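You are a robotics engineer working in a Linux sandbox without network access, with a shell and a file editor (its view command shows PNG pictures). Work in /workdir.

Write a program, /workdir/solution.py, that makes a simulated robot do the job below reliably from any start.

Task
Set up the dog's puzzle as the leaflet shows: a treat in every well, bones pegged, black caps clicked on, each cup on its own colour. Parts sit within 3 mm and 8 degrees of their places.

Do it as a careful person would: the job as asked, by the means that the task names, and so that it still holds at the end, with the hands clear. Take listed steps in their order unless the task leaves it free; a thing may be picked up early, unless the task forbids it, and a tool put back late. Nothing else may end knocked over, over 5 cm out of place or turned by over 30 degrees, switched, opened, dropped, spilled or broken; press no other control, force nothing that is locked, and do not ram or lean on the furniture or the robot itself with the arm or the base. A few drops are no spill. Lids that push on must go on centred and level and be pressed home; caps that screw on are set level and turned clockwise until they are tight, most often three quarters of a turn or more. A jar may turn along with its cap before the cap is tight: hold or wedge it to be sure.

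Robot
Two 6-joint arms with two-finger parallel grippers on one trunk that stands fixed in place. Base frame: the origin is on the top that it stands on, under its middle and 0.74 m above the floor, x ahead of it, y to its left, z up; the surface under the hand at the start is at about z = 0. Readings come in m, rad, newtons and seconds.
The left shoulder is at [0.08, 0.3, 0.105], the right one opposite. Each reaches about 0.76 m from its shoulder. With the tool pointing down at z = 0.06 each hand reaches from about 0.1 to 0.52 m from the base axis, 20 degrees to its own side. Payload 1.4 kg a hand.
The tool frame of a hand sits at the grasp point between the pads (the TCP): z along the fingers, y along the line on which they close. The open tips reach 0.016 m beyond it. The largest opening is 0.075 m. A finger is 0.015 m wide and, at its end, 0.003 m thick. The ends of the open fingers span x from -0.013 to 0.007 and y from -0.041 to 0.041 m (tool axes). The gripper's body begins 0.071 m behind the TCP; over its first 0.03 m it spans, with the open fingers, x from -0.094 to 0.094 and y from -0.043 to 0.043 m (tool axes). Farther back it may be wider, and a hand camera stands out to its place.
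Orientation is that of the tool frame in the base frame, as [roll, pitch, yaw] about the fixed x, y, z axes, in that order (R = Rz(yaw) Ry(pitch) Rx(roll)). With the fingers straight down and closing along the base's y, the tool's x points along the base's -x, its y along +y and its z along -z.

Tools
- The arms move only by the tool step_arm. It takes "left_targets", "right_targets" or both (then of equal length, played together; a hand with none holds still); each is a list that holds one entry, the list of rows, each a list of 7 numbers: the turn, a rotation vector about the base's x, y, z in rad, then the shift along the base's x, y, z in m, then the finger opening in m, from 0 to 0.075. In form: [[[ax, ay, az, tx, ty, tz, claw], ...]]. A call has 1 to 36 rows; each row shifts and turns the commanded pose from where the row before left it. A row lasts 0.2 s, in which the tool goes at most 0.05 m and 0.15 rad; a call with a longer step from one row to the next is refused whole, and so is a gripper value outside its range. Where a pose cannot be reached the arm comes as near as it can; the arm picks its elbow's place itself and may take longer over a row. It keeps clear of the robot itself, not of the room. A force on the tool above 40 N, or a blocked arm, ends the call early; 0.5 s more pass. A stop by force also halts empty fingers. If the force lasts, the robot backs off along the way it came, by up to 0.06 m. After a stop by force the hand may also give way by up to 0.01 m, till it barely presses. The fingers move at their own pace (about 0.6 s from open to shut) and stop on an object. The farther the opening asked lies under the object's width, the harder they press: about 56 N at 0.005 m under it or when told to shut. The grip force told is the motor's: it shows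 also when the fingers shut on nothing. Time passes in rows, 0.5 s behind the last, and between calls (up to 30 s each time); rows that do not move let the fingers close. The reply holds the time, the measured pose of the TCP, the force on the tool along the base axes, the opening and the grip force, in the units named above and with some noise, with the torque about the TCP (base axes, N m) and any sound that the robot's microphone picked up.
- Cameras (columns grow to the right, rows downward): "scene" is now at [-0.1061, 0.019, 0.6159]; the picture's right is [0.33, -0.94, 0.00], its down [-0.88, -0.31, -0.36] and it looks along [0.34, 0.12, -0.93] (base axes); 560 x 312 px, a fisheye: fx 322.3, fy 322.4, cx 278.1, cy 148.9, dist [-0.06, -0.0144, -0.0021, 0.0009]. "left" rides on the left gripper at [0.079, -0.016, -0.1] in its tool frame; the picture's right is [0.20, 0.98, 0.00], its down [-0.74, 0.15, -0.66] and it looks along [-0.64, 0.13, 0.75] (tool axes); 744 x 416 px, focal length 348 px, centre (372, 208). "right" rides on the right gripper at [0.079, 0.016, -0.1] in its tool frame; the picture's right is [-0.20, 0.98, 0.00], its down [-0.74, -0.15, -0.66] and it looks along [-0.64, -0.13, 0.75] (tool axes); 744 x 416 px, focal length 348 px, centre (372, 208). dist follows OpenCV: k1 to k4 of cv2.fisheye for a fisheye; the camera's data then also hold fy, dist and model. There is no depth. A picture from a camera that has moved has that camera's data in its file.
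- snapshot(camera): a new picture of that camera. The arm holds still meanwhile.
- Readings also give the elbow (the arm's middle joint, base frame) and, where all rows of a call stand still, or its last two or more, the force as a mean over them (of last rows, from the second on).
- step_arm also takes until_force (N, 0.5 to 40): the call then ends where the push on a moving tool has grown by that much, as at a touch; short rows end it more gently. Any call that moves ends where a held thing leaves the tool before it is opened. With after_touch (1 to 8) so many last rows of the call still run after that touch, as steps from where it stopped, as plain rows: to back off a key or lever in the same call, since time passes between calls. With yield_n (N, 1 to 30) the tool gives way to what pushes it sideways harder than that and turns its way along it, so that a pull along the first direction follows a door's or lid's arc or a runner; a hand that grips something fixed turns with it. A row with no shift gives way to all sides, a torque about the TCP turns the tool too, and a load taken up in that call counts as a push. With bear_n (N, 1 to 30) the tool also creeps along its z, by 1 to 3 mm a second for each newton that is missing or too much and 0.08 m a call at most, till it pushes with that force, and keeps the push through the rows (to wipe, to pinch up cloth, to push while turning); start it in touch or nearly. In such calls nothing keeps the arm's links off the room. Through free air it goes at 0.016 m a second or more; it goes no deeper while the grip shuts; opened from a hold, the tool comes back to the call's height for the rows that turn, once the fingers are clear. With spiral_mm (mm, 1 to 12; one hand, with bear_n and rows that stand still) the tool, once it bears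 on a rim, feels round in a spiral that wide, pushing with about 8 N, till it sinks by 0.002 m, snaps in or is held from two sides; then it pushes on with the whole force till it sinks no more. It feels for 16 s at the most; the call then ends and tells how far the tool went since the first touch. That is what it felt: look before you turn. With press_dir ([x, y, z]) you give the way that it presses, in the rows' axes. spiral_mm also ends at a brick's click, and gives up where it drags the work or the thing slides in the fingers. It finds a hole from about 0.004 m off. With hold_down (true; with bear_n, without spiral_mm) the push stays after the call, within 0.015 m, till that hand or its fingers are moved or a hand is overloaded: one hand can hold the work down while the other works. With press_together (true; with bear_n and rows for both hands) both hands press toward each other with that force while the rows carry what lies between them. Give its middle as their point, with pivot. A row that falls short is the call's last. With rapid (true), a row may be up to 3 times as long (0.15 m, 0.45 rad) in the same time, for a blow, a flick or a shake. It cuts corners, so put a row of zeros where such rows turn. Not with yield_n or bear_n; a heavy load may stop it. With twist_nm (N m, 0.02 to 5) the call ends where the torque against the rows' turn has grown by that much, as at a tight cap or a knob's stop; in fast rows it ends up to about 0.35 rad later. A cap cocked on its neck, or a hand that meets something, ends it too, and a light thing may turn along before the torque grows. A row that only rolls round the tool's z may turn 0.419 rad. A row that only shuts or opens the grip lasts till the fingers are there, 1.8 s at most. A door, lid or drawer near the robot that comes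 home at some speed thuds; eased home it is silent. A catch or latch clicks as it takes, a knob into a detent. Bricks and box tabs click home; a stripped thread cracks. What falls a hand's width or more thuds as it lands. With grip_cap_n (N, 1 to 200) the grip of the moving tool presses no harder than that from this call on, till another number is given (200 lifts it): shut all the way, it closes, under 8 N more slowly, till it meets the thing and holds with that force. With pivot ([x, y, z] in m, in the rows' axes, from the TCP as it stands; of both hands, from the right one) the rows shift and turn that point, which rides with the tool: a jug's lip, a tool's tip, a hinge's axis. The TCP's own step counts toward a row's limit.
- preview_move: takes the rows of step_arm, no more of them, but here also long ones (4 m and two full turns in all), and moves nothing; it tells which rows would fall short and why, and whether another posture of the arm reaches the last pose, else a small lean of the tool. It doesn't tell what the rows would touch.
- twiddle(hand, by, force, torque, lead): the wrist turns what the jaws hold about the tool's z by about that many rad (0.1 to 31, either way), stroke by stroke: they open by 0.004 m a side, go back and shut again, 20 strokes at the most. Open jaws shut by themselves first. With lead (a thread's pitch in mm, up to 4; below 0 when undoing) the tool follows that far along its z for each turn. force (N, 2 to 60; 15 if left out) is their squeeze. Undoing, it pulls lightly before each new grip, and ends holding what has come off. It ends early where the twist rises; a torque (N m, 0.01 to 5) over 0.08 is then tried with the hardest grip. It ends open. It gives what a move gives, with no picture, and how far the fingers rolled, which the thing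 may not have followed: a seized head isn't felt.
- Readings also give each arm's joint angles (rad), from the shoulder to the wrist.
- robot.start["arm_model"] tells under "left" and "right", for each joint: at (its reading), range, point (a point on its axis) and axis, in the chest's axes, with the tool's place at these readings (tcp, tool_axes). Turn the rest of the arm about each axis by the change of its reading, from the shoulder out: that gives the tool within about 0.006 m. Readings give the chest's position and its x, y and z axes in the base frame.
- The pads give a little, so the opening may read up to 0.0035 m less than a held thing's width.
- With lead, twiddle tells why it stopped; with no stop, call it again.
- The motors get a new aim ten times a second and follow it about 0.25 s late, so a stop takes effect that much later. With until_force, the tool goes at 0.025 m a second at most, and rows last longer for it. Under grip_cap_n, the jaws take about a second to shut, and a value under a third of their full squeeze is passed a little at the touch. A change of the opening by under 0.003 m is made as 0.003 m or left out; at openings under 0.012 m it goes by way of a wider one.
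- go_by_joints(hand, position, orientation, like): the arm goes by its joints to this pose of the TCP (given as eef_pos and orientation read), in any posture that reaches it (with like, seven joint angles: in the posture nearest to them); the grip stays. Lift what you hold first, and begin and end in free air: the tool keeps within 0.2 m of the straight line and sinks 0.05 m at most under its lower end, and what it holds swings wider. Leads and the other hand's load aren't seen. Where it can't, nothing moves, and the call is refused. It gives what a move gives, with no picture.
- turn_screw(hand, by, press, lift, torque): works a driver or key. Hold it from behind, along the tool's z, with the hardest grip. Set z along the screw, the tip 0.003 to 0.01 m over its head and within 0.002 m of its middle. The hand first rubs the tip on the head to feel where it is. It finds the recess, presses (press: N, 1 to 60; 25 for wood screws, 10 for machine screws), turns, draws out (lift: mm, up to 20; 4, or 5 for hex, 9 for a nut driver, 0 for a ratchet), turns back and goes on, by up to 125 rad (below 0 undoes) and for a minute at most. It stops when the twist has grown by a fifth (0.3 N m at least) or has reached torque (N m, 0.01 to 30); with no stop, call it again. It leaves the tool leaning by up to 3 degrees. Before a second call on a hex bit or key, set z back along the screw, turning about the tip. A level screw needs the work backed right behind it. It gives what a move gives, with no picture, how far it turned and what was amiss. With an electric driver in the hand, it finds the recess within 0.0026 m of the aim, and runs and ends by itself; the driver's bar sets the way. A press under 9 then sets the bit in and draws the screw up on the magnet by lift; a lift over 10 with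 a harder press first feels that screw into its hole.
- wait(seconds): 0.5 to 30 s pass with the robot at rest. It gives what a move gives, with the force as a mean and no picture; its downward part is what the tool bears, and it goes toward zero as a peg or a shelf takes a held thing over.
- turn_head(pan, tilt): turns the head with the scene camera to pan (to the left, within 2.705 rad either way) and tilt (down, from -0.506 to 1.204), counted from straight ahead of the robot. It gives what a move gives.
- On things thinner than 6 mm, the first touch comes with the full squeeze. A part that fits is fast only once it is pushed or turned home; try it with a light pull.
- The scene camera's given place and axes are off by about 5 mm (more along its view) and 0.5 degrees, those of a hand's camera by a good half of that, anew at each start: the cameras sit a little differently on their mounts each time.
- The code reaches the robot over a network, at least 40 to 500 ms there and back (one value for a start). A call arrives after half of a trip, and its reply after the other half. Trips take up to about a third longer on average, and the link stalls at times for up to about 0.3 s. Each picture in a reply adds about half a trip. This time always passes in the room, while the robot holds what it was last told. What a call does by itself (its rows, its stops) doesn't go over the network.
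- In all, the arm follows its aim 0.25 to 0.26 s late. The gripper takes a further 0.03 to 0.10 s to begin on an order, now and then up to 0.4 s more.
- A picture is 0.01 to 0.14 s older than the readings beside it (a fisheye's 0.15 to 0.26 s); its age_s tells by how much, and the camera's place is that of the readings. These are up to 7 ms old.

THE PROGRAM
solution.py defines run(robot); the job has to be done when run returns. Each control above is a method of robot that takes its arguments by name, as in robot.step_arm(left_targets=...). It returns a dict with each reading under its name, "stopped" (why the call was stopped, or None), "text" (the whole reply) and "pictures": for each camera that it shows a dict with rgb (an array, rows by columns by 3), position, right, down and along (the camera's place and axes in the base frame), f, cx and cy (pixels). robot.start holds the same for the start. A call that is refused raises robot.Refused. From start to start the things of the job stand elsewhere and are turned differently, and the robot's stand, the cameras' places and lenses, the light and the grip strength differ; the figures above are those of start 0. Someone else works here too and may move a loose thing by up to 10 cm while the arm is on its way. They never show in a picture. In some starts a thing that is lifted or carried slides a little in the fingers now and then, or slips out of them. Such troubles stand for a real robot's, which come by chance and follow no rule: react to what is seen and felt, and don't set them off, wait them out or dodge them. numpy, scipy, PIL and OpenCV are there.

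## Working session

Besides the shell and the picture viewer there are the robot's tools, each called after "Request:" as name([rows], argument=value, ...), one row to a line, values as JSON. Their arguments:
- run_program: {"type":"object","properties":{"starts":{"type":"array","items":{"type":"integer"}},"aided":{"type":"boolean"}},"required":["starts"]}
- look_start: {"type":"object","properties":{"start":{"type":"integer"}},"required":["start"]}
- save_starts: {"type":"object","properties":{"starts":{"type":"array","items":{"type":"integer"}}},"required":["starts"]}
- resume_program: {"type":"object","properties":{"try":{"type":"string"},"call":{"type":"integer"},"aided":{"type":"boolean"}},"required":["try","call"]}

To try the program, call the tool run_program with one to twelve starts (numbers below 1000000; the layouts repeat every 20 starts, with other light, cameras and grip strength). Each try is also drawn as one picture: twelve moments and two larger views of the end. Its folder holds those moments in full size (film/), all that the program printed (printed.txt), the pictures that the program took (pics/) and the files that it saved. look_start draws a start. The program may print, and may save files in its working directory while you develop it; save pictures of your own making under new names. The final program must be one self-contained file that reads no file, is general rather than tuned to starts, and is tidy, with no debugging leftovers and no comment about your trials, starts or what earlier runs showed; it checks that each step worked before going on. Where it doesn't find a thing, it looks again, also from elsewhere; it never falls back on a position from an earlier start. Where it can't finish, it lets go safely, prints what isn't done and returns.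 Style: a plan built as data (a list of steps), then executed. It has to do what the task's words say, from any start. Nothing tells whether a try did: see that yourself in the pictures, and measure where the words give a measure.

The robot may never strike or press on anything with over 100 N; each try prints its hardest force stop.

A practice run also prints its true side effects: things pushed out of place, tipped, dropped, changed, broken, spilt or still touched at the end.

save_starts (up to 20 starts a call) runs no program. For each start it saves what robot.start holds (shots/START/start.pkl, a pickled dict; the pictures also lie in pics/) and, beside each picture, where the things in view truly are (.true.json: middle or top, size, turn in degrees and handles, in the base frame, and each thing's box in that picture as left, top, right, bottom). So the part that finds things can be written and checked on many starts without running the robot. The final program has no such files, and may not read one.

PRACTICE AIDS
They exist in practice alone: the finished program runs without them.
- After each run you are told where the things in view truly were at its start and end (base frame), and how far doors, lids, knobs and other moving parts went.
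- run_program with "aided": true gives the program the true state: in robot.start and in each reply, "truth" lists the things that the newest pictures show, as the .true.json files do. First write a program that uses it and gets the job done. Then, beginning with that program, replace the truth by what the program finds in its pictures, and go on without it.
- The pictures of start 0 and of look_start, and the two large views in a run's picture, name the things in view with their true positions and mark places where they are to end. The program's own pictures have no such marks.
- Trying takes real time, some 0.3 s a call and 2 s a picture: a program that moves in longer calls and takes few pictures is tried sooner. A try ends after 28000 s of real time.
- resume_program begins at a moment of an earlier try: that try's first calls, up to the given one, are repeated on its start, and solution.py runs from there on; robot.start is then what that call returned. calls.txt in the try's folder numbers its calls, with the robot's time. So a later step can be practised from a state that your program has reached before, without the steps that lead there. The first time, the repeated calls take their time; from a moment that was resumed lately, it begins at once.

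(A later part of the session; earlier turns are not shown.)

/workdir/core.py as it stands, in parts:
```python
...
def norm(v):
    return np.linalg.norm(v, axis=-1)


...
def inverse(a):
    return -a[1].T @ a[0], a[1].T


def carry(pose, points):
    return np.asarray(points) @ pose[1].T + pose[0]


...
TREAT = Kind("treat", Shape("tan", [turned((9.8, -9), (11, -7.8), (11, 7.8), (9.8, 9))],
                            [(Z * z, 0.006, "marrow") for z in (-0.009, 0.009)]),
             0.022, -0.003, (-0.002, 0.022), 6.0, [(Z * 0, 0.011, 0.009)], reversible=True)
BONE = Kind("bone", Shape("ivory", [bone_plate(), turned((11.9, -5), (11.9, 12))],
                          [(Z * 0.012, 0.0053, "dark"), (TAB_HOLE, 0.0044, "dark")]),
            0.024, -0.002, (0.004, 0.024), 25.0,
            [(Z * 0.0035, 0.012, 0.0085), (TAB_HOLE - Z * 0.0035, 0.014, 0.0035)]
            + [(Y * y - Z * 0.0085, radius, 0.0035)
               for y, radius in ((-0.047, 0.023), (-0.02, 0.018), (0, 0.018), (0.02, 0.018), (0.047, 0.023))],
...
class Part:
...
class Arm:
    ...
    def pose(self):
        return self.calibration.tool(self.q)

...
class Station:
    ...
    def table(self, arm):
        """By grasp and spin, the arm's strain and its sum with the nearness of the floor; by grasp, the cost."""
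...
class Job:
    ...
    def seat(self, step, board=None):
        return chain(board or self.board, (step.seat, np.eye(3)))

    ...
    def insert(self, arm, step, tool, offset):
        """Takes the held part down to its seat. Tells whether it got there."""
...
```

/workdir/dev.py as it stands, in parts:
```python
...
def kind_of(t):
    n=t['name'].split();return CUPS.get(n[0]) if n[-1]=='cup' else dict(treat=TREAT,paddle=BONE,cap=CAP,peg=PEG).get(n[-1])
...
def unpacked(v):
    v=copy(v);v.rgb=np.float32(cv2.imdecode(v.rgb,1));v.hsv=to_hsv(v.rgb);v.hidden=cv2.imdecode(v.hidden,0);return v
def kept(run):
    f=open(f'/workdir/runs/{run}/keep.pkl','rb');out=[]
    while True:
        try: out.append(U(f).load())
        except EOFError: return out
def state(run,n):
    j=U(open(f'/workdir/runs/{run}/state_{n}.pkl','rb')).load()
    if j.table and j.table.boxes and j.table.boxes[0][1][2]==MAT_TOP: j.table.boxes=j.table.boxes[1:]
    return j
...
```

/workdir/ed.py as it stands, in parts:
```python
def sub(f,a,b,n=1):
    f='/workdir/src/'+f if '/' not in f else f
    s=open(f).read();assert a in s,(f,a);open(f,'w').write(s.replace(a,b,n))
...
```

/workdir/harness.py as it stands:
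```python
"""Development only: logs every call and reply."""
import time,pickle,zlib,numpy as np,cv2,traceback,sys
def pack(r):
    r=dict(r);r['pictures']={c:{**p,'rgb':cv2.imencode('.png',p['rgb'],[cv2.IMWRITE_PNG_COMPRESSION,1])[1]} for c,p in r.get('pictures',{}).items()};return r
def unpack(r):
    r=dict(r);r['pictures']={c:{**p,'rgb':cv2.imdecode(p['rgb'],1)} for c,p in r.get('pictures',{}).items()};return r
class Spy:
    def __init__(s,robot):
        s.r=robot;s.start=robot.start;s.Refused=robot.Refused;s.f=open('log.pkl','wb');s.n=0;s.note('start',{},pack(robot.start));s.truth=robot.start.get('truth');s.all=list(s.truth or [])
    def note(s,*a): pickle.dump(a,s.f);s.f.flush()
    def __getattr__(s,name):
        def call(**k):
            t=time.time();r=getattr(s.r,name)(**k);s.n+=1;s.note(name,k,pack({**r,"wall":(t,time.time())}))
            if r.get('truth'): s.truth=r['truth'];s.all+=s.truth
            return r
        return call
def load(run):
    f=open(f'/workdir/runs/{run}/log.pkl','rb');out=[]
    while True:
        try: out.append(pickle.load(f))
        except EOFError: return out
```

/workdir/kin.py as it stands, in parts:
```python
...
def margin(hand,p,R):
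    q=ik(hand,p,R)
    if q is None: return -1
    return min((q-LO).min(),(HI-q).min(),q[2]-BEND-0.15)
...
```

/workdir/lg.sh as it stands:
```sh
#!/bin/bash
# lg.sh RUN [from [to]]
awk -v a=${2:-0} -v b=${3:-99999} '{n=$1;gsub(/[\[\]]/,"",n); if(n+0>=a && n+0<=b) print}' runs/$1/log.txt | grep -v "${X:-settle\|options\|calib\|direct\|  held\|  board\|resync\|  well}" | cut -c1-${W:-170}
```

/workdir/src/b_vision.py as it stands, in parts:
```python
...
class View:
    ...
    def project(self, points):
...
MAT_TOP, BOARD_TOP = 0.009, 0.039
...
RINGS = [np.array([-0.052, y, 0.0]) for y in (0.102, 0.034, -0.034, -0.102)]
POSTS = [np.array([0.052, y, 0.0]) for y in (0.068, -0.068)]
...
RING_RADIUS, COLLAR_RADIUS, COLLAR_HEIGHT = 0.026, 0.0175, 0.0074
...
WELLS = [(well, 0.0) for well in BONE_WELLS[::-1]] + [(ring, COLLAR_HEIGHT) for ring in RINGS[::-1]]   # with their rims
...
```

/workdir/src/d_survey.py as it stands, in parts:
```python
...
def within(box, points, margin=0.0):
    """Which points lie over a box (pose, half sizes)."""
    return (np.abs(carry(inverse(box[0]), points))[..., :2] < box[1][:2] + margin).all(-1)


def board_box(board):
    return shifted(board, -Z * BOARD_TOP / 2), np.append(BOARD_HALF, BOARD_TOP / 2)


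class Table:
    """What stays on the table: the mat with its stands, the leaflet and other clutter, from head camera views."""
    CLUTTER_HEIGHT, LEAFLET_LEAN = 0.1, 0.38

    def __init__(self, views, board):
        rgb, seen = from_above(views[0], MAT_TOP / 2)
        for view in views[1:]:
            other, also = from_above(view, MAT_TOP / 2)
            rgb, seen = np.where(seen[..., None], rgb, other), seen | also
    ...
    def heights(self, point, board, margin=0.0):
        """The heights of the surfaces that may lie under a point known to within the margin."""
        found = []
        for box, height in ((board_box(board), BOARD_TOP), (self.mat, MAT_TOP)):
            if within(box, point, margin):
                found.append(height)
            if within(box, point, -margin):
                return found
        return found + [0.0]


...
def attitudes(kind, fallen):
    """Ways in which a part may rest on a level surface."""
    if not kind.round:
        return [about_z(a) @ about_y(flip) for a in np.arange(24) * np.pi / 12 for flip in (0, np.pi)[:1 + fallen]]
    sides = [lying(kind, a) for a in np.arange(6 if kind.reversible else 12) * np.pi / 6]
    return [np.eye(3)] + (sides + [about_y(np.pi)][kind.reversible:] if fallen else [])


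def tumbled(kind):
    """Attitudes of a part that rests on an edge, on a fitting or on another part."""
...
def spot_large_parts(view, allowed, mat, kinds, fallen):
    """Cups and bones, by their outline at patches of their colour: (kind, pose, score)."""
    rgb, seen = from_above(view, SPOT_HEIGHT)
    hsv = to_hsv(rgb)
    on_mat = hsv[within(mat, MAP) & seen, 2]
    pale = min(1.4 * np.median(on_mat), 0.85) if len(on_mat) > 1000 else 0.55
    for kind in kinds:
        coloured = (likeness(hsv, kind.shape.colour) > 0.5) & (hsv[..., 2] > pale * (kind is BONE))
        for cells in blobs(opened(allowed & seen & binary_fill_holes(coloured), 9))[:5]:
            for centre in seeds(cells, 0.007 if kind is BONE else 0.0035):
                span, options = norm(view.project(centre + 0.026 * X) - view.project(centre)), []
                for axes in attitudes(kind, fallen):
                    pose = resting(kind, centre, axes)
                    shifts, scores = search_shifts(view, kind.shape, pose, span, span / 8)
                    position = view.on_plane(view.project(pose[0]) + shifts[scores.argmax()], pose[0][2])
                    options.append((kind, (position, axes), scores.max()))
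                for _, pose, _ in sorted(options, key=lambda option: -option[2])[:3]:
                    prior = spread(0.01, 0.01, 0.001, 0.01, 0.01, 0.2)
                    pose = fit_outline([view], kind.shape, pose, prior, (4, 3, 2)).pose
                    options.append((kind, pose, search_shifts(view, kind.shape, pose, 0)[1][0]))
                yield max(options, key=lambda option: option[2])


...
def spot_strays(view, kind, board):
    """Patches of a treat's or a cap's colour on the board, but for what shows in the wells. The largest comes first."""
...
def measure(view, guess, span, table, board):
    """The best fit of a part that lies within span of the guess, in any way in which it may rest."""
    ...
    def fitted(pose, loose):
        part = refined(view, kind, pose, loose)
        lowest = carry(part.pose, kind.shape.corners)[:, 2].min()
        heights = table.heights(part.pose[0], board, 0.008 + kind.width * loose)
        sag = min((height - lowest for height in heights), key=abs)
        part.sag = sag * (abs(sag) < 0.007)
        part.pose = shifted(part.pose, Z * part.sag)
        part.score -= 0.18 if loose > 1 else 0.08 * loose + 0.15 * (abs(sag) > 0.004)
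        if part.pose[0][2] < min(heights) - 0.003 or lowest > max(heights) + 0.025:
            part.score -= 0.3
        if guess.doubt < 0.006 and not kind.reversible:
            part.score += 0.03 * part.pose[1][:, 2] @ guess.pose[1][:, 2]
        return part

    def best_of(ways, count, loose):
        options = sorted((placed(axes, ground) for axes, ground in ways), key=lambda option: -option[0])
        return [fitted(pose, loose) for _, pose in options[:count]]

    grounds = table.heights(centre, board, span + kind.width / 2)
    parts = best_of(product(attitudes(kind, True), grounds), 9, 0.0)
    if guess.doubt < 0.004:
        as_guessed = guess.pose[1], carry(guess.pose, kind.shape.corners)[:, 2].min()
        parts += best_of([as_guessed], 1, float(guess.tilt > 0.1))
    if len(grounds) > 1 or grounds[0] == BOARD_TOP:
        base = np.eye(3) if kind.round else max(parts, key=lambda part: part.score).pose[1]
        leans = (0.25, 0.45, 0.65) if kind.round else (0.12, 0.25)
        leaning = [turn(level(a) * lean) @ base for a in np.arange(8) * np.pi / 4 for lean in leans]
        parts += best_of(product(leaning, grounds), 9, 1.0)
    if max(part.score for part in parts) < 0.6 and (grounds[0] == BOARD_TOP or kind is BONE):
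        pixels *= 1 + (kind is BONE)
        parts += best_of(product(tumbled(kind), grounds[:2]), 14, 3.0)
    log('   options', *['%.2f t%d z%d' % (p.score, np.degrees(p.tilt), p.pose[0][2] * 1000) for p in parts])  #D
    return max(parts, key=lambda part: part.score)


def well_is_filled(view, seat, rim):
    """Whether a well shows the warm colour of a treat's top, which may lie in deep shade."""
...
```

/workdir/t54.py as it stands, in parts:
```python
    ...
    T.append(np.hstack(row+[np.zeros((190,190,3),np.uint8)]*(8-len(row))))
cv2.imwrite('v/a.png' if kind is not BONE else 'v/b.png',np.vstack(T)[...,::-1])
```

View /workdir/v/a.png

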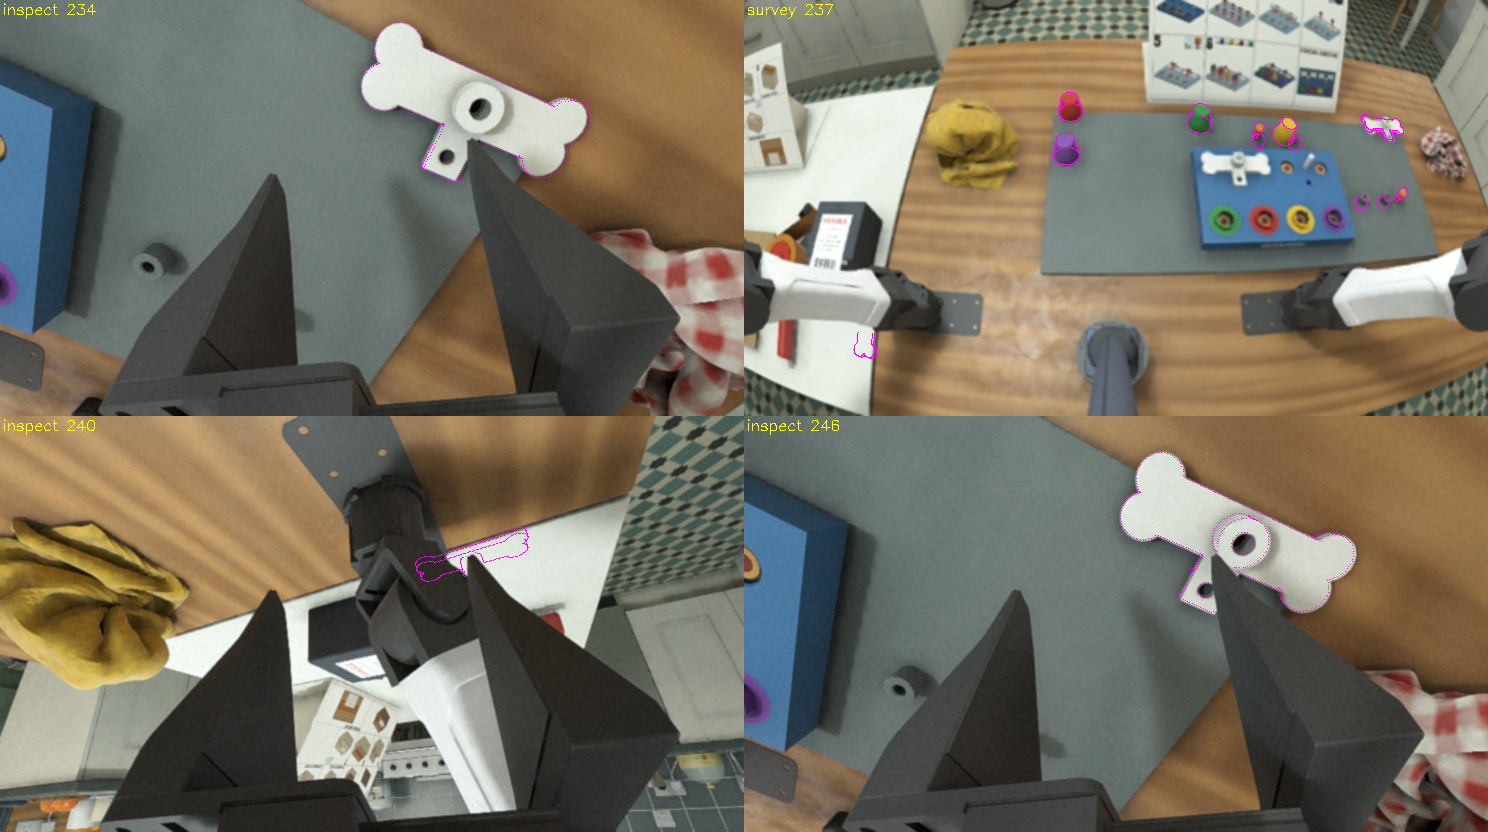

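```bash
cd /workdir; cat > /tmp/e2.py <<'E'
import sys;sys.path.insert(0,'/workdir')
from ed import *
sub('d_survey.py','''        part.score -= 0.18 if loose > 1 else 0.08 * loose + 0.15 * (abs(sag) > 0.004)
        if part.pose[0][2] < min(heights) - 0.003 or lowest > max(heights) + 0.025:
            part.score -= 0.3
''','''        unlikely = (0.18 if kind.round else 0.06) if loose > 1 else 0.08 * loose + 0.15 * (abs(sag) > 0.004)
        buried, afloat = part.pose[0][2] < min(heights) - 0.004, lowest > max(heights) + 0.02
        part.score -= unlikely + 0.3 * (buried or afloat) + 0.2 * (kind is BONE and part.tilt > 2)
''')
sub('d_survey.py','''        found = []
        for box, height in ((board_box(board), BOARD_TOP), (self.mat, MAT_TOP)):
            if within(box, point, margin):
                found.append(height)
''','''        found = []
        for box, height in ((board_box(board), BOARD_TOP), (self.mat, MAT_TOP)):
            if within(box, point, margin):
                found.append(height)
            if height == BOARD_TOP and margin and over_fittings(carry(inverse(board), point), margin):
                found.append(BOARD_TOP + COLLAR_HEIGHT)
''')
sub('d_survey.py','''class Table:''','''def over_fittings(point, margin):
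    """Whether a point in the board's frame lies over a collar or over a bone's place, which are about equally high."""
    return (norm((point - RINGS)[:, :2]).min() < COLLAR_RADIUS + margin
            or any(within(((post, np.eye(3)), np.array([0.015, 0.06])), point, margin) for post in POSTS))


class Table:''')
sub('d_survey.py','for axes in attitudes(kind, fallen):','for axes in attitudes(kind, fallen and kind.round):')
sub('d_survey.py','''    if max(part.score for part in parts) < 0.6 and (grounds[0] == BOARD_TOP or kind is BONE):
        pixels *= 1 + (kind is BONE)
        parts += best_of(product(tumbled(kind), grounds[:2]), 14, 3.0)''','''    if max(part.score for part in parts) < 0.5 and (BOARD_TOP in grounds or kind is BONE):
        pixels *= 1 + (kind is BONE)
        parts += best_of(product(tumbled(kind), {grounds[0], grounds[-1]}), 14, 3.0)''')
sub('d_survey.py','if len(grounds) > 1 or grounds[0] == BOARD_TOP:','if len(grounds) > 1 or BOARD_TOP in grounds:')
E
python3 /tmp/e2.py; ./build.sh; sed -i "s#'v/a.png' if kind is not BONE else 'v/b.png'#'v/a.png' if 'cap' in sys.argv else 'v/b.png'#" t54.py; (python3 t54.py bone > /tmp/b.txt 2>&1 &) ; python3 t54.py cap treat | grep -v spots; sleep 100; cat /tmp/b.txt
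```

```text
342 291 0.61 [-3.8 -2.1 -0.6] tilt 0/0 0.5s
342 293 0.87 [-0.5 -0.1 -0.5] tilt 0/0 0.6s
342 300 0.43 [-3.3  3.3  2. ] tilt 90/0 2.1s
342 317 0.56 [-5.6 -1.6 -0.5] tilt 0/0 0.6s
357 181 0.96 [-4.9 -2.   3. ] tilt 89/90 0.5s
357 208 0.97 [1.7 3.3 3.1] tilt 89/90 0.9s
357 221 0.51 [-3.1  3.8  3.3] tilt 87/90 2.6s
357 300 1.03 [-4.1  1.1  3. ] tilt 90/90 0.8s
357 315 1.02 [-3.7 -1.6  3.1] tilt 89/90 0.5s
357 333 0.93 [1.4 2.9 3.1] tilt 88/90 0.9s
358 235 1.10 [0.4 0.2 0. ] tilt 90/90 0.8s
358 248 1.06 [-0.2 -5.5  0. ] tilt 90/90 0.9s
358 254 1.04 [ 0.4 -3.8  0. ] tilt 90/90 0.9s
358 274 0.95 [ 1.4 -0.2  0. ] tilt 90/90 0.9s
358 281 1.14 [-0.4 -1.9  0. ] tilt 90/90 1.1s
358 294 1.14 [-0.2  0.8  0. ] tilt 90/90 0.6s
358 313 0.94 [ 1.9 -0.7  0. ] tilt 89/90 0.8s
358 315 0.97 [-0.1 -1.6  0. ] tilt 90/90 1.1s
358 123 0.53 [ 3.7  4.6 10. ] tilt 89/66 0.8s
358 148 0.40 [  2.1 -13.6  -9. ] tilt 69/66 1.9s
358 155 0.39 [-13.2  19.3  12.1] tilt 37/66 1.7s
358 174 0.20 [ 0.6  2.2 -0.6] tilt 115/66 2.0s
358 176 0.04 [ 1.2 43.7 10. ] tilt 90/66 1.9s
358 187 0.53 [-1.2 -4.9  4.8] tilt 66/66 1.8s
358 195 0.57 [-8.6 -4.5 10.1] tilt 89/66 0.8s
344 290 0.56 [ 9.  -2.6 -5.2] tilt 34/34 11.1s
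344 299 0.52 [ 6.4 -3.3 -6. ] tilt 33/34 12.6s
344 315 0.47 [ 7.9 -2.6 -5.8] tilt 33/34 5.8s
344 324 0.50 [ 5.8  0.7 -5.9] tilt 33/34 5.5s
344 326 0.58 [ 4.4  1.6 -5.3] tilt 33/34 5.3s
344 353 0.50 [ 5.4 -4.  -6.1] tilt 33/34 5.2s
353 260 0.37 [ 5.6  1.  -7.8] tilt 53/54 12.7s
353 273 0.26 [ 7.2  3.5 -5.3] tilt 48/54 10.6s
353 275 0.26 [ 3.8  2.7 -7.4] tilt 49/54 11.7s
353 279 0.56 [ 8.5  0.7 -7. ] tilt 53/54 5.8s
353 283 0.43 [ 2.9 -1.3 -3.3] tilt 50/54 5.5s
346 308 0.63 [ 5.1 -2.6  6.7] tilt 46/47 12.7s
346 310 0.47 [ 5.7 -2.3  6.6] tilt 46/47 12.3s
346 312 0.52 [ 6.1 -1.2  6.8] tilt 46/47 11.2s
```

View /workdir/v/a.png

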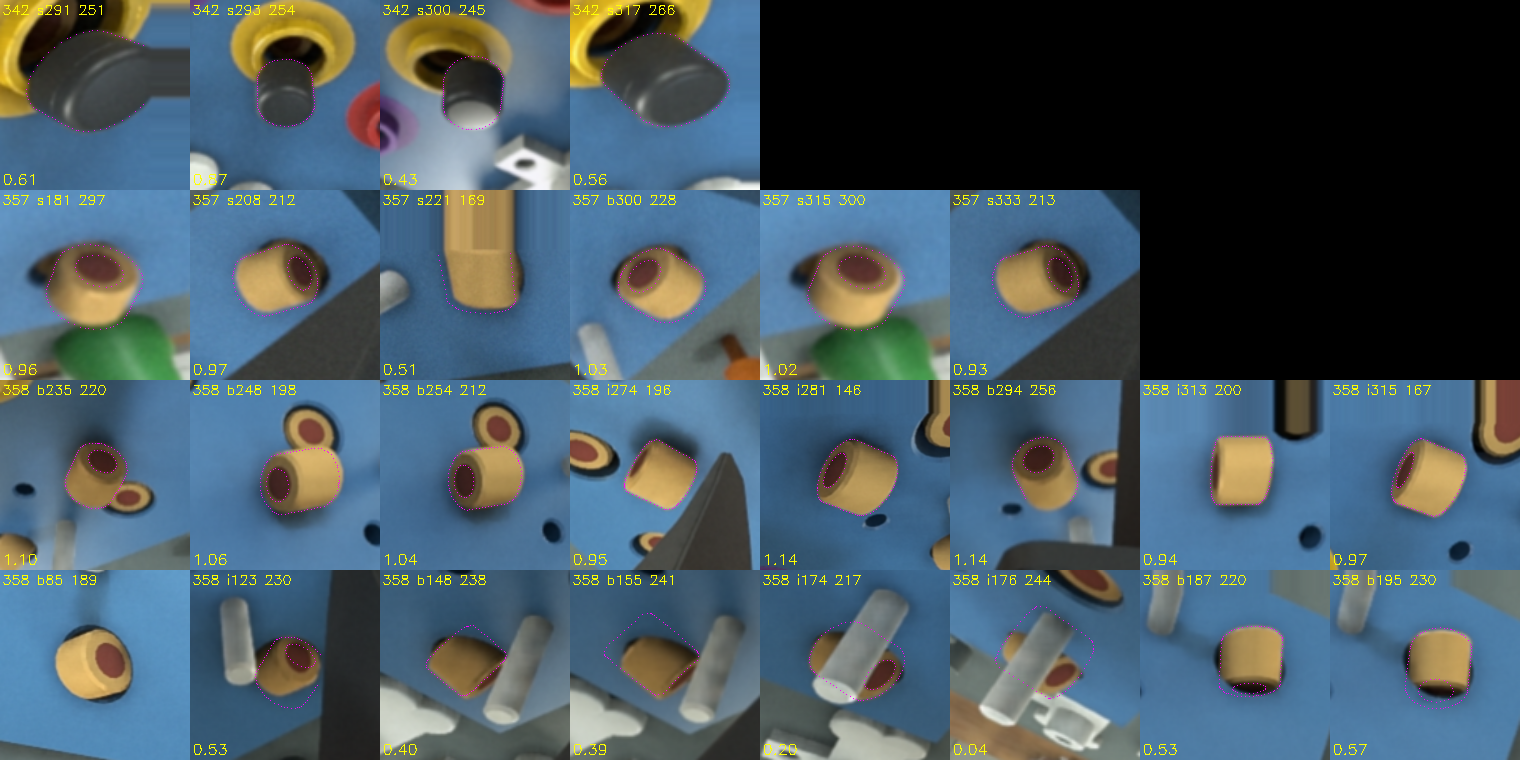

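```bash
cd /workdir; cat > /tmp/e3.py <<'E'
import sys;sys.path.insert(0,'/workdir')
from ed import *
sub('d_survey.py','< 0.5 and (BOARD_TOP in grounds or kind is BONE):','< (0.65 if kind.round else 0.45) and (BOARD_TOP in grounds or kind is BONE):')
E
python3 /tmp/e3.py; ./build.sh; ls runs/*/keep.pkl | wc -l; ls -d runs/02[3-6]* | tr '\n' ' '
cat > t56.py <<'E'
"""seated treats: do they pass for sticking out?"""
from dev import *
import glob,core
def last_state(r):
    st=sorted(glob.glob(f'runs/{r}/state_*.pkl'),key=lambda f:int(f.split('_')[-1][:-4]))[-1];return state(r,int(st.split('_')[-1][:-4]))
for r in sys.argv[1:]:
    r=r.split('/')[-1];job=last_state(r);out=[]
    for tag,n,v,things,truth,board in kept(r):
        if tag!='after' or things[0].kind is not TREAT: continue
        v=unpacked(v);seat=things[0].pose;local=carry(inverse(board),seat[0]);rim=COLLAR_HEIGHT*(local[0]<0)
        if not well_is_filled(v,seat,seat[0][2]+.012+rim): continue
        b=(seat[0]-seat[1]@(min((w for w,_ in WELLS),key=lambda w:norm((w-local)[:2]))-Z*.012),seat[1])
        f=measure(v,Part(TREAT,(seat[0]+Z*(.012+rim),np.eye(3))),.012,job.table,board)
        st=[s for s in spot_strays(v,TREAT,b) if norm((s.pose[0]-seat[0])[:2])<.025]
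        out.append('%d:%.2f t%d z%d%s'%(n,f.score,np.degrees(f.tilt),(f.pose[0][2]-seat[0][2])*1000,'*'*len(st)))
    print(r,*out,sep=' | ',flush=True)
E
(python3 t56.py runs/031* > /tmp/b.txt 2>&1 &); python3 t56.py runs/026* ; sleep 20; cat /tmp/b.txt
```

```text
87
runs/026_start115 runs/026_start129 runs/026_start139 runs/026_start143 runs/026_start147 runs/026_start160 runs/026_start166 runs/026_start174 runs/026_start176 runs/026_start201 runs/026_start210 runs/026_start213 026_start115 | 40:0.70 t28 z-15 | 57:0.72 t29 z-17 | 75:0.48 t34 z-12 | 94:0.37 t4 z-8 | 117:0.15 t1 z0 | 137:0.31 t44 z32 | 171:0.46 t26 z-21 | 232:0.11 t89 z22
026_start129 | 59:0.68 t31 z-18 | 78:0.24 t0 z0 | 96:0.22 t68 z-3 | 112:0.28 t4 z-5 | 130:0.12 t0 z20 | 148:0.41 t101 z24 | 166:0.09 t0 z21 | 187:0.83 t10 z-8
026_start139 | 57:0.62 t28 z-11 | 73:0.22 t1 z-7 | 93:0.25 t1 z-7 | 111:0.70 t29 z-15 | 130:0.11 t0 z20 | 148:0.36 t41 z24* | 166:0.08 t89 z22 | 199:0.15 t89 z22
026_start143 | 40:0.22 t2 z-7 | 74:0.25 t0 z0 | 90:0.30 t2 z-6 | 111:0.62 t32 z-10 | 131:0.09 t0 z22 | 150:0.28 t89 z22 | 167:0.04 t90 z23 | 184:0.08 t89 z24
026_start147 | 62:0.66 t31 z-11 | 80:0.21 t3 z-8 | 99:0.62 t30 z-18 | 115:0.69 t30 z-13 | 132:0.09 t89 z23 | 153:0.29 t88 z22 | 171:0.10 t1 z1 | 187:0.09 t0 z21
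026_start160 | 41:0.73 t11 z-15 | 56:0.41 t33 z-27 | 89:0.27 t0 z0 | 105:0.28 t2 z-7 | 137:0.07 t90 z22 | 153:0.44 t90 z23 | 190:0.65 t10 z-9 | 225:0.74 t13 z-18
026_start166 | 41:0.75 t27 z-18 | 57:0.72 t28 z-17 | 73:0.23 t2 z-8 | 89:0.77 t30 z-21 | 105:0.27 t5 z-8 | 138:0.60 t4 z-9 | 171:0.25 t10 z-7 | 205:0.07 t0 z20
026_start174 | 118:0.24 t0 z-7 | 135:0.66 t27 z-4 | 150:0.68 t23 z-4 | 167:0.75 t25 z-16 | 185:0.11 t0 z20 | 202:0.55 t3 z-8 | 233:0.15 t1 z1 | 301:0.11 t0 z20
026_start176 | 38:0.54 t44 z-14 | 73:0.22 t1 z-6 | 88:0.56 t2 z-6 | 106:0.25 t1 z-7 | 124:0.10 t0 z20 | 142:0.28 t89 z22 | 163:0.01 t89 z29 | 181:0.03 t89 z23
026_start201 | 38:0.42 t72 z-4 | 70:0.24 t0 z0 | 90:0.26 t0 z0 | 108:0.69 t29 z-19 | 130:0.07 t89 z22 | 162:0.65 t3 z-10 | 179:0.11 t2 z2 | 197:0.77 t16 z-7
026_start210 | 41:0.71 t28 z-15 | 74:0.71 t27 z-13 | 92:0.22 t1 z0 | 126:0.18 t1 z2 | 150:0.04 t89 z22 | 168:0.23 t31 z32* | 187:0.76 t2 z-8 | 223:0.71 t42 z11
026_start213 | 69:0.71 t24 z-14 | 86:0.62 t24 z-14 | 102:0.69 t23 z-15 | 118:0.61 t30 z-18 | 135:0.10 t0 z21 | 154:0.17 t91 z23 | 188:0.09 t1 z20 | 207:0.69 t9 z-8
031_start342 | 42:0.22 t0 z0 | 77:0.60 t25 z-17 | 111:0.35 t34 z-30 | 126:0.55 t28 z-13 | 143:0.04 t0 z20 | 160:0.38 t43 z32* | 178:0.03 t0 z28 | 193:0.06 t0 z21
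031_start344 | 64:0.29 t0 z0 | 81:0.25 t1 z0 | 121:0.70 t27 z-15 | 138:0.23 t52 z-2 | 191:0.06 t0 z20 | 210:0.31 t90 z21 | 230:0.27 t43 z-5 | 245:0.15 t89 z23
031_start346 | 67:0.56 t42 z-14 | 83:0.66 t27 z-14 | 98:0.53 t28 z-17 | 127:0.73 t26 z-15 | 142:0.08 t0 z20 | 174:0.68 t4 z-18 | 203:0.19 t7 z-16 | 242:0.04 t89 z30
031_start347 | 127:0.66 t25 z-13 | 146:0.53 t90 z15 | 164:0.61 t28 z-15 | 181:0.27 t33 z-22 | 217:0.09 t0 z20 | 236:0.26 t89 z22 | 258:0.04 t89 z22 | 287:0.05 t90 z28
031_start350 | 54:0.81 t11 z-7 | 84:0.22 t0 z0 | 102:0.24 t0 z0 | 135:0.18 t1 z2 | 159:0.06 t89 z23 | 180:0.66 t4 z-17 | 262:0.07 t0 z20 | 320:0.03 t90 z22
031_start353 | 39:0.70 t28 z-15 | 54:0.74 t28 z-15 | 71:0.75 t30 z-18 | 86:0.25 t3 z-8 | 102:0.12 t2 z-8 | 120:0.44 t90 z30 | 156:0.11 t0 z20 | 210:0.79 t9 z-18
031_start357 | 44:0.24 t2 z-7 | 63:0.27 t2 z-7 | 81:0.63 t30 z-12 | 99:0.85 t23 z-20 | 115:0.20 t16 z-7 | 135:0.23 t89 z22 | 150:0.07 t0 z21
031_start358 | 85:0.93 t63 z11 | 138:0.44 t27 z-26 | 155:0.44 t34 z-23 | 171:0.48 t38 z-16 | 195:0.78 t15 z-11 | 217:0.32 t10 z-11 | 254:0.83 t14 z-17
```

```bash
cd /workdir; cat > t57.py <<'E'
from dev import *
T=[]
for r,n0 in (('026_start210',223),('031_start347',146),('026_start210',168),('031_start342',160),('026_start139',148),('026_start160',153)):
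    for tag,n,v,things,truth,board in kept(r):
        if tag=='after' and n==n0:
            v=unpacked(v);c=things[0].pose[0]+Z*.012;p=v.project(c);h=int(.04*348/norm(c-v.pose[0]));T.append(cv2.resize(cv2.getRectSubPix(np.uint8(v.rgb),(2*h,2*h),tuple(map(float,p))),(250,250)))
cv2.imwrite('v/a.png',np.hstack(T)[...,::-1])
E
python3 t57.py
```

```text
(no output)
```

View /workdir/v/a.png

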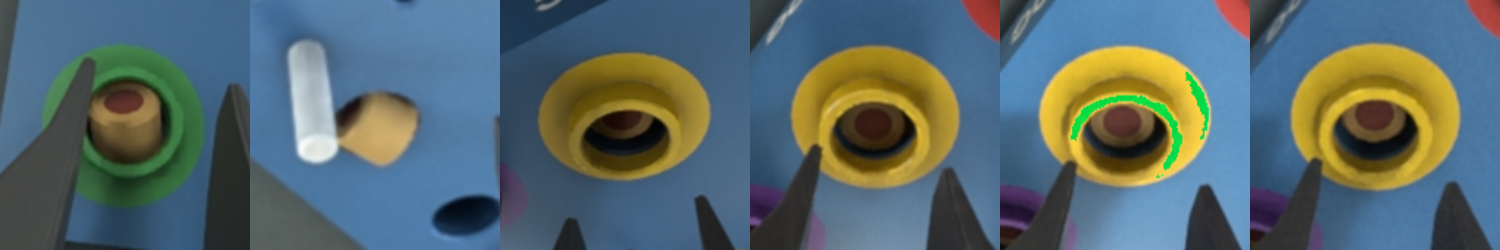

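```bash
cd /workdir; X="calib\|options" ./lg.sh 026_start210 188 226; cat > t58.py <<'E'
from dev import *
import glob
for r in sorted(glob.glob('runs/0[12]*')+glob.glob('runs/031*')):
    r=r.split('/')[-1]
    if int(r[:3])<int(sys.argv[1]): continue
    try: K=kept(r)
    except Exception as e: print(r,'?',e);continue
    odd={}
    for tag,n,v,things,truth,board in K:
        for t in truth or []:
            if kind_of(t) is TREAT:
                c=np.array(t['centre']);l=carry(inverse(board),c)
                d=min(norm((l-w)[:2]) for w,_ in WELLS)
                if d<.009 and .0285<c[2]<.052 and tag!='held' and tag!='board': odd.setdefault((round(c[0],2),round(c[1],2)),[]).append((n,int(c[2]*1000),t['tilt']))
    if odd: print(r,{k:(v[0],v[-1],len(v)) for k,v in odd.items()})
E
python3 t58.py 20
```

```text
[188] == treat 8 cpu 38
[196]  board again 0.62 [-0.1  0.   0. ] [ 0.  -0.  -0.1]
[199]   search treat 0.41 0.88 [ 95.9 -67.2  11. ]
[199]   way 2.43 after 3 [('l', 24, [251, -126])]
[204]     truth-found [ 4.1  1.9 -0. ] tilt 90
[204]   seen treat 1.04 [ 95.9 -73.9  11. ] tilt 90 moved [-0.1 -6.7  0. ]
[204]   way 1.75 after 1 [('l', 24, [251, -126])]
[204]   take left grasp 24 cost 1.75 q [ 1.2  0.3  1.8  1.   1.  -1.3]
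[206]    settle [ 2.1 -2.9  1.7] [-0.6 -0.1 -0.4]
[207]    settle [ 2.1 -2.4  1.5] [-0.4  0.1 -0. ]
[208]    settle [ 2.3 -2.2  1.3] [-0.3 -0.   0. ]
[210]   grip gap 20.0 in hand [-5.8  2.7 12.6] 8.9
[212]     truth-found [ 5.   1.3 -0.8] tilt 90
[212]   held 0.75 [-2.1 -0.1  0.9] [0.2 0.3 0.6]
[215]   board 0.75 372 [-2.9 -3.2  2.9] [ 0.3 -0.3  0.2]
[215]     truth-found [ 4.8  2.  -1.7] tilt 178
[215]   held 0.75 [ 0.  -0.4  2.4] [1.2 6.9 2.7]
[215]   miss 5.7
[216]    settle [1.8 0.5 4. ] [-0.2  0.1 -0.1]
[217]    settle [0.9 0.2 3.6] [-0.4  0.1  0. ]
[218]    settle [1.3 0.7 2. ] [-0.2  0.1 -0. ]
[223]   board 0.82 447 [-0.7 -1.8  3.2] [ 0.2 -0.3  0.3]
[223]     truth-found [3.6 0.6 9.8] tilt 137
[223]    well 64 [1.92, 1.96, 2.0, 2.13] 124
[224] == bone 1 cpu 51
[224]   way inf after 0 []
[224]   way inf after 0 []
026_start210 {(np.float64(0.25), np.float64(-0.13)): ((223, 40, 137), (431, 40, 137), 32)}
027_start301 ? [Errno 2] No such file or directory: '/workdir/runs/027_start301/keep.pkl'
027_start303 ? [Errno 2] No such file or directory: '/workdir/runs/027_start303/keep.pkl'
027_start305 ? [Errno 2] No such file or directory: '/workdir/runs/027_start305/keep.pkl'
027_start306 ? [Errno 2] No such file or directory: '/workdir/runs/027_start306/keep.pkl'
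027_start309 ? [Errno 2] No such file or directory: '/workdir/runs/027_start309/keep.pkl'
027_start310 ? [Errno 2] No such file or directory: '/workdir/runs/027_start310/keep.pkl'
027_start311 ? [Errno 2] No such file or directory: '/workdir/runs/027_start311/keep.pkl'
027_start313 ? [Errno 2] No such file or directory: '/workdir/runs/027_start313/keep.pkl'
027_start314 ? [Errno 2] No such file or directory: '/workdir/runs/027_start314/keep.pkl'
027_start315 ? [Errno 2] No such file or directory: '/workdir/runs/027_start315/keep.pkl'
027_start318 ? [Errno 2] No such file or directory: '/workdir/runs/027_start318/keep.pkl'
027_start319 ? [Errno 2] No such file or directory: '/workdir/runs/027_start319/keep.pkl'
028_start320 ? [Errno 2] No such file or directory: '/workdir/runs/028_start320/keep.pkl'
028_start322 ? [Errno 2] No such file or directory: '/workdir/runs/028_start322/keep.pkl'
028_start323 ? [Errno 2] No such file or directory: '/workdir/runs/028_start323/keep.pkl'
028_start324 ? [Errno 2] No such file or directory: '/workdir/runs/028_start324/keep.pkl'
028_start325 ? [Errno 2] No such file or directory: '/workdir/runs/028_start325/keep.pkl'
028_start327 ? [Errno 2] No such file or directory: '/workdir/runs/028_start327/keep.pkl'
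028_start328 ? [Errno 2] No such file or directory: '/workdir/runs/028_start328/keep.pkl'
028_start330 ? [Errno 2] No such file or directory: '/workdir/runs/028_start330/keep.pkl'
028_start332 ? [Errno 2] No such file or directory: '/workdir/runs/028_start332/keep.pkl'
028_start334 ? [Errno 2] No such file or directory: '/workdir/runs/028_start334/keep.pkl'
028_start336 ? [Errno 2] No such file or directory: '/workdir/runs/028_start336/keep.pkl'
028_start337 ? [Errno 2] No such file or directory: '/workdir/runs/028_start337/keep.pkl'
031_start347 {(np.float64(0.36), np.float64(-0.06)): ((144, 38, 80), (419, 29, 90), 40)}
031_start357 {(np.float64(0.31), np.float64(0.13)): ((163, 47, 90), (380, 47, 90), 67)}
031_start358 {(np.float64(0.36), np.float64(-0.03)): ((82, 39, 63), (354, 40, 66), 48)}
```

```bash
cd /workdir; cat > /tmp/e4.py <<'E'
import sys;sys.path.insert(0,'/workdir')
from ed import *
sub('d_survey.py','''        buried, afloat = part.pose[0][2] < min(heights) - 0.004, lowest > max(heights) + 0.02
        part.score -= unlikely + 0.3 * (buried or afloat) + 0.2 * (kind is BONE and part.tilt > 2)
''','''        buried = part.pose[0][2] < table.heights(part.pose[0], board, 0.004)[-1] - 0.005
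        part.score -= unlikely + 0.5 * (buried or lowest > max(heights) + 0.02) + 0.2 * (kind is BONE and part.tilt > 2)
''')
sub('d_survey.py','''        found = []
        for box, height in ((board_box(board), BOARD_TOP), (self.mat, MAT_TOP)):
            if within(box, point, margin):
                found.append(height)
            if height == BOARD_TOP and margin and over_fittings(carry(inverse(board), point), margin):
                found.append(BOARD_TOP + COLLAR_HEIGHT)
''','''        found = [BOARD_TOP + COLLAR_HEIGHT] if margin and over_fittings(carry(inverse(board), point), margin) else []
        for box, height in ((board_box(board), BOARD_TOP), (self.mat, MAT_TOP)):
            if within(box, point, margin):
                found.append(height)
''')
sub('d_survey.py','''"""The heights of the surfaces that may lie under a point known to within the margin."""''','''"""The heights of the surfaces that may lie under a point known to within the margin, the highest first."""''')
sub('d_survey.py','product(tumbled(kind), {grounds[0], grounds[-1]})','product(tumbled(kind), {min(grounds[0], BOARD_TOP), grounds[-1]})')
E
python3 /tmp/e4.py; ./build.sh; (python3 t56.py runs/031* runs/026_start2* > /tmp/b.txt 2>&1 &); python3 t56.py runs/026_start1* ; sleep 30; cat /tmp/b.txt
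```

```text
026_start115 | 40:0.20 t28 z-15 | 57:0.22 t29 z-17 | 75:0.12 t0 z21 | 94:0.11 t90 z22 | 117:0.13 t89 z22 | 137:0.31 t44 z32 | 171:0.09 t0 z20 | 232:0.11 t89 z22
026_start129 | 59:0.18 t31 z-18 | 78:0.22 t89 z24 | 96:0.14 t88 z32 | 112:0.11 t0 z23 | 130:0.12 t0 z20 | 148:0.41 t101 z24 | 166:0.09 t0 z21 | 187:0.33 t10 z-8
026_start139 | 57:0.12 t28 z-11 | 73:0.17 t90 z23 | 93:0.16 t88 z24 | 111:0.20 t29 z-15 | 130:0.11 t0 z20 | 148:0.36 t41 z24* | 166:0.08 t89 z22 | 199:0.15 t89 z22
026_start143 | 40:0.15 t90 z24 | 74:0.20 t90 z24 | 90:0.13 t88 z33 | 111:0.12 t32 z-10 | 131:0.09 t0 z22 | 150:0.28 t89 z22 | 167:0.04 t90 z23 | 184:0.08 t89 z24
026_start147 | 62:0.16 t31 z-11 | 80:0.16 t91 z30 | 99:0.22 t31 z-26 | 115:0.19 t30 z-13 | 132:0.09 t89 z23 | 153:0.29 t88 z22 | 171:0.06 t11 z22 | 187:0.09 t0 z21
026_start160 | 41:0.51 t15 z12 | 56:0.21 t33 z-27 | 89:0.14 t88 z31 | 105:0.14 t90 z24 | 137:0.07 t90 z22 | 153:0.44 t90 z23 | 190:0.34 t23 z22 | 225:0.24 t13 z-18
026_start166 | 41:0.25 t27 z-18 | 57:0.22 t28 z-17 | 73:0.13 t0 z21 | 89:0.27 t30 z-21 | 105:0.09 t0 z20 | 138:0.35 t1 z20 | 171:0.10 t0 z20 | 205:0.07 t0 z20
026_start174 | 118:0.15 t88 z32 | 135:0.22 t84 z10 | 150:0.28 t21 z25 | 167:0.25 t25 z-16 | 185:0.11 t0 z20 | 202:0.34 t9 z11 | 233:0.15 t88 z22 | 301:0.11 t0 z20
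026_start176 | 38:0.12 t90 z32 | 73:0.16 t88 z32 | 88:0.13 t89 z24 | 106:0.12 t89 z24 | 124:0.10 t0 z20 | 142:0.28 t89 z22 | 163:0.01 t89 z29 | 181:0.03 t89 z23
031_start342 | 42:0.21 t90 z23 | 77:0.31 t31 z-29 | 111:0.22 t90 z22 | 126:0.10 t0 z21 | 143:0.04 t0 z20 | 160:0.38 t43 z32* | 178:0.03 t0 z28 | 193:0.06 t0 z21
031_start344 | 64:0.22 t90 z24 | 81:0.14 t89 z24 | 121:0.20 t27 z-15 | 138:0.20 t32 z-23 | 191:0.06 t0 z20 | 210:0.31 t90 z21 | 230:0.11 t89 z22 | 245:0.15 t89 z23
031_start346 | 67:0.24 t31 z-23 | 83:0.22 t31 z-24 | 98:0.27 t32 z-28 | 127:0.23 t26 z-15 | 142:0.08 t0 z20 | 174:0.22 t90 z22 | 203:0.06 t23 z24 | 242:0.04 t89 z30
031_start347 | 127:0.16 t25 z-13 | 146:0.53 t90 z15 | 164:0.19 t38 z17 | 181:0.16 t89 z31 | 217:0.09 t0 z20 | 236:0.26 t89 z22 | 258:0.04 t89 z22 | 287:0.05 t90 z28
031_start350 | 54:0.42 t31 z9 | 84:0.17 t91 z23 | 102:0.19 t88 z23 | 135:0.16 t90 z23 | 159:0.06 t89 z23 | 180:0.49 t32 z24 | 262:0.07 t0 z20 | 320:0.03 t90 z22
031_start353 | 39:0.20 t28 z-15 | 54:0.24 t28 z-15 | 71:0.25 t30 z-18 | 86:0.30 t5 z6 | 102:0.09 t0 z21 | 120:0.44 t90 z30 | 156:0.11 t0 z20 | 210:0.37 t1 z20
031_start357 | 44:0.11 t89 z23 | 63:0.32 t6 z8 | 81:0.13 t30 z-12 | 99:0.35 t23 z-20 | 115:0.11 t0 z20 | 135:0.23 t89 z22 | 150:0.07 t0 z21
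031_start358 | 85:0.93 t63 z11 | 138:0.24 t27 z-26 | 155:0.24 t34 z-23 | 171:0.13 t90 z24 | 195:0.28 t15 z-11 | 217:0.21 t24 z20 | 254:0.27 t20 z-16
026_start201 | 38:0.16 t91 z23 | 70:0.22 t90 z23 | 90:0.21 t88 z23 | 108:0.19 t29 z-19 | 130:0.07 t89 z22 | 162:0.42 t39 z30 | 179:0.06 t0 z20 | 197:0.39 t34 z6
026_start210 | 41:0.21 t28 z-15 | 74:0.21 t27 z-13 | 92:0.19 t91 z23 | 126:0.15 t90 z24 | 150:0.04 t89 z22 | 168:0.23 t31 z32* | 187:0.26 t2 z-8 | 223:0.71 t43 z11
026_start213 | 69:0.21 t24 z-14 | 86:0.12 t24 z-14 | 102:0.19 t23 z-15 | 118:0.29 t30 z-30 | 135:0.10 t0 z21 | 154:0.17 t91 z23 | 188:0.09 t1 z20 | 207:0.19 t9 z-8
```

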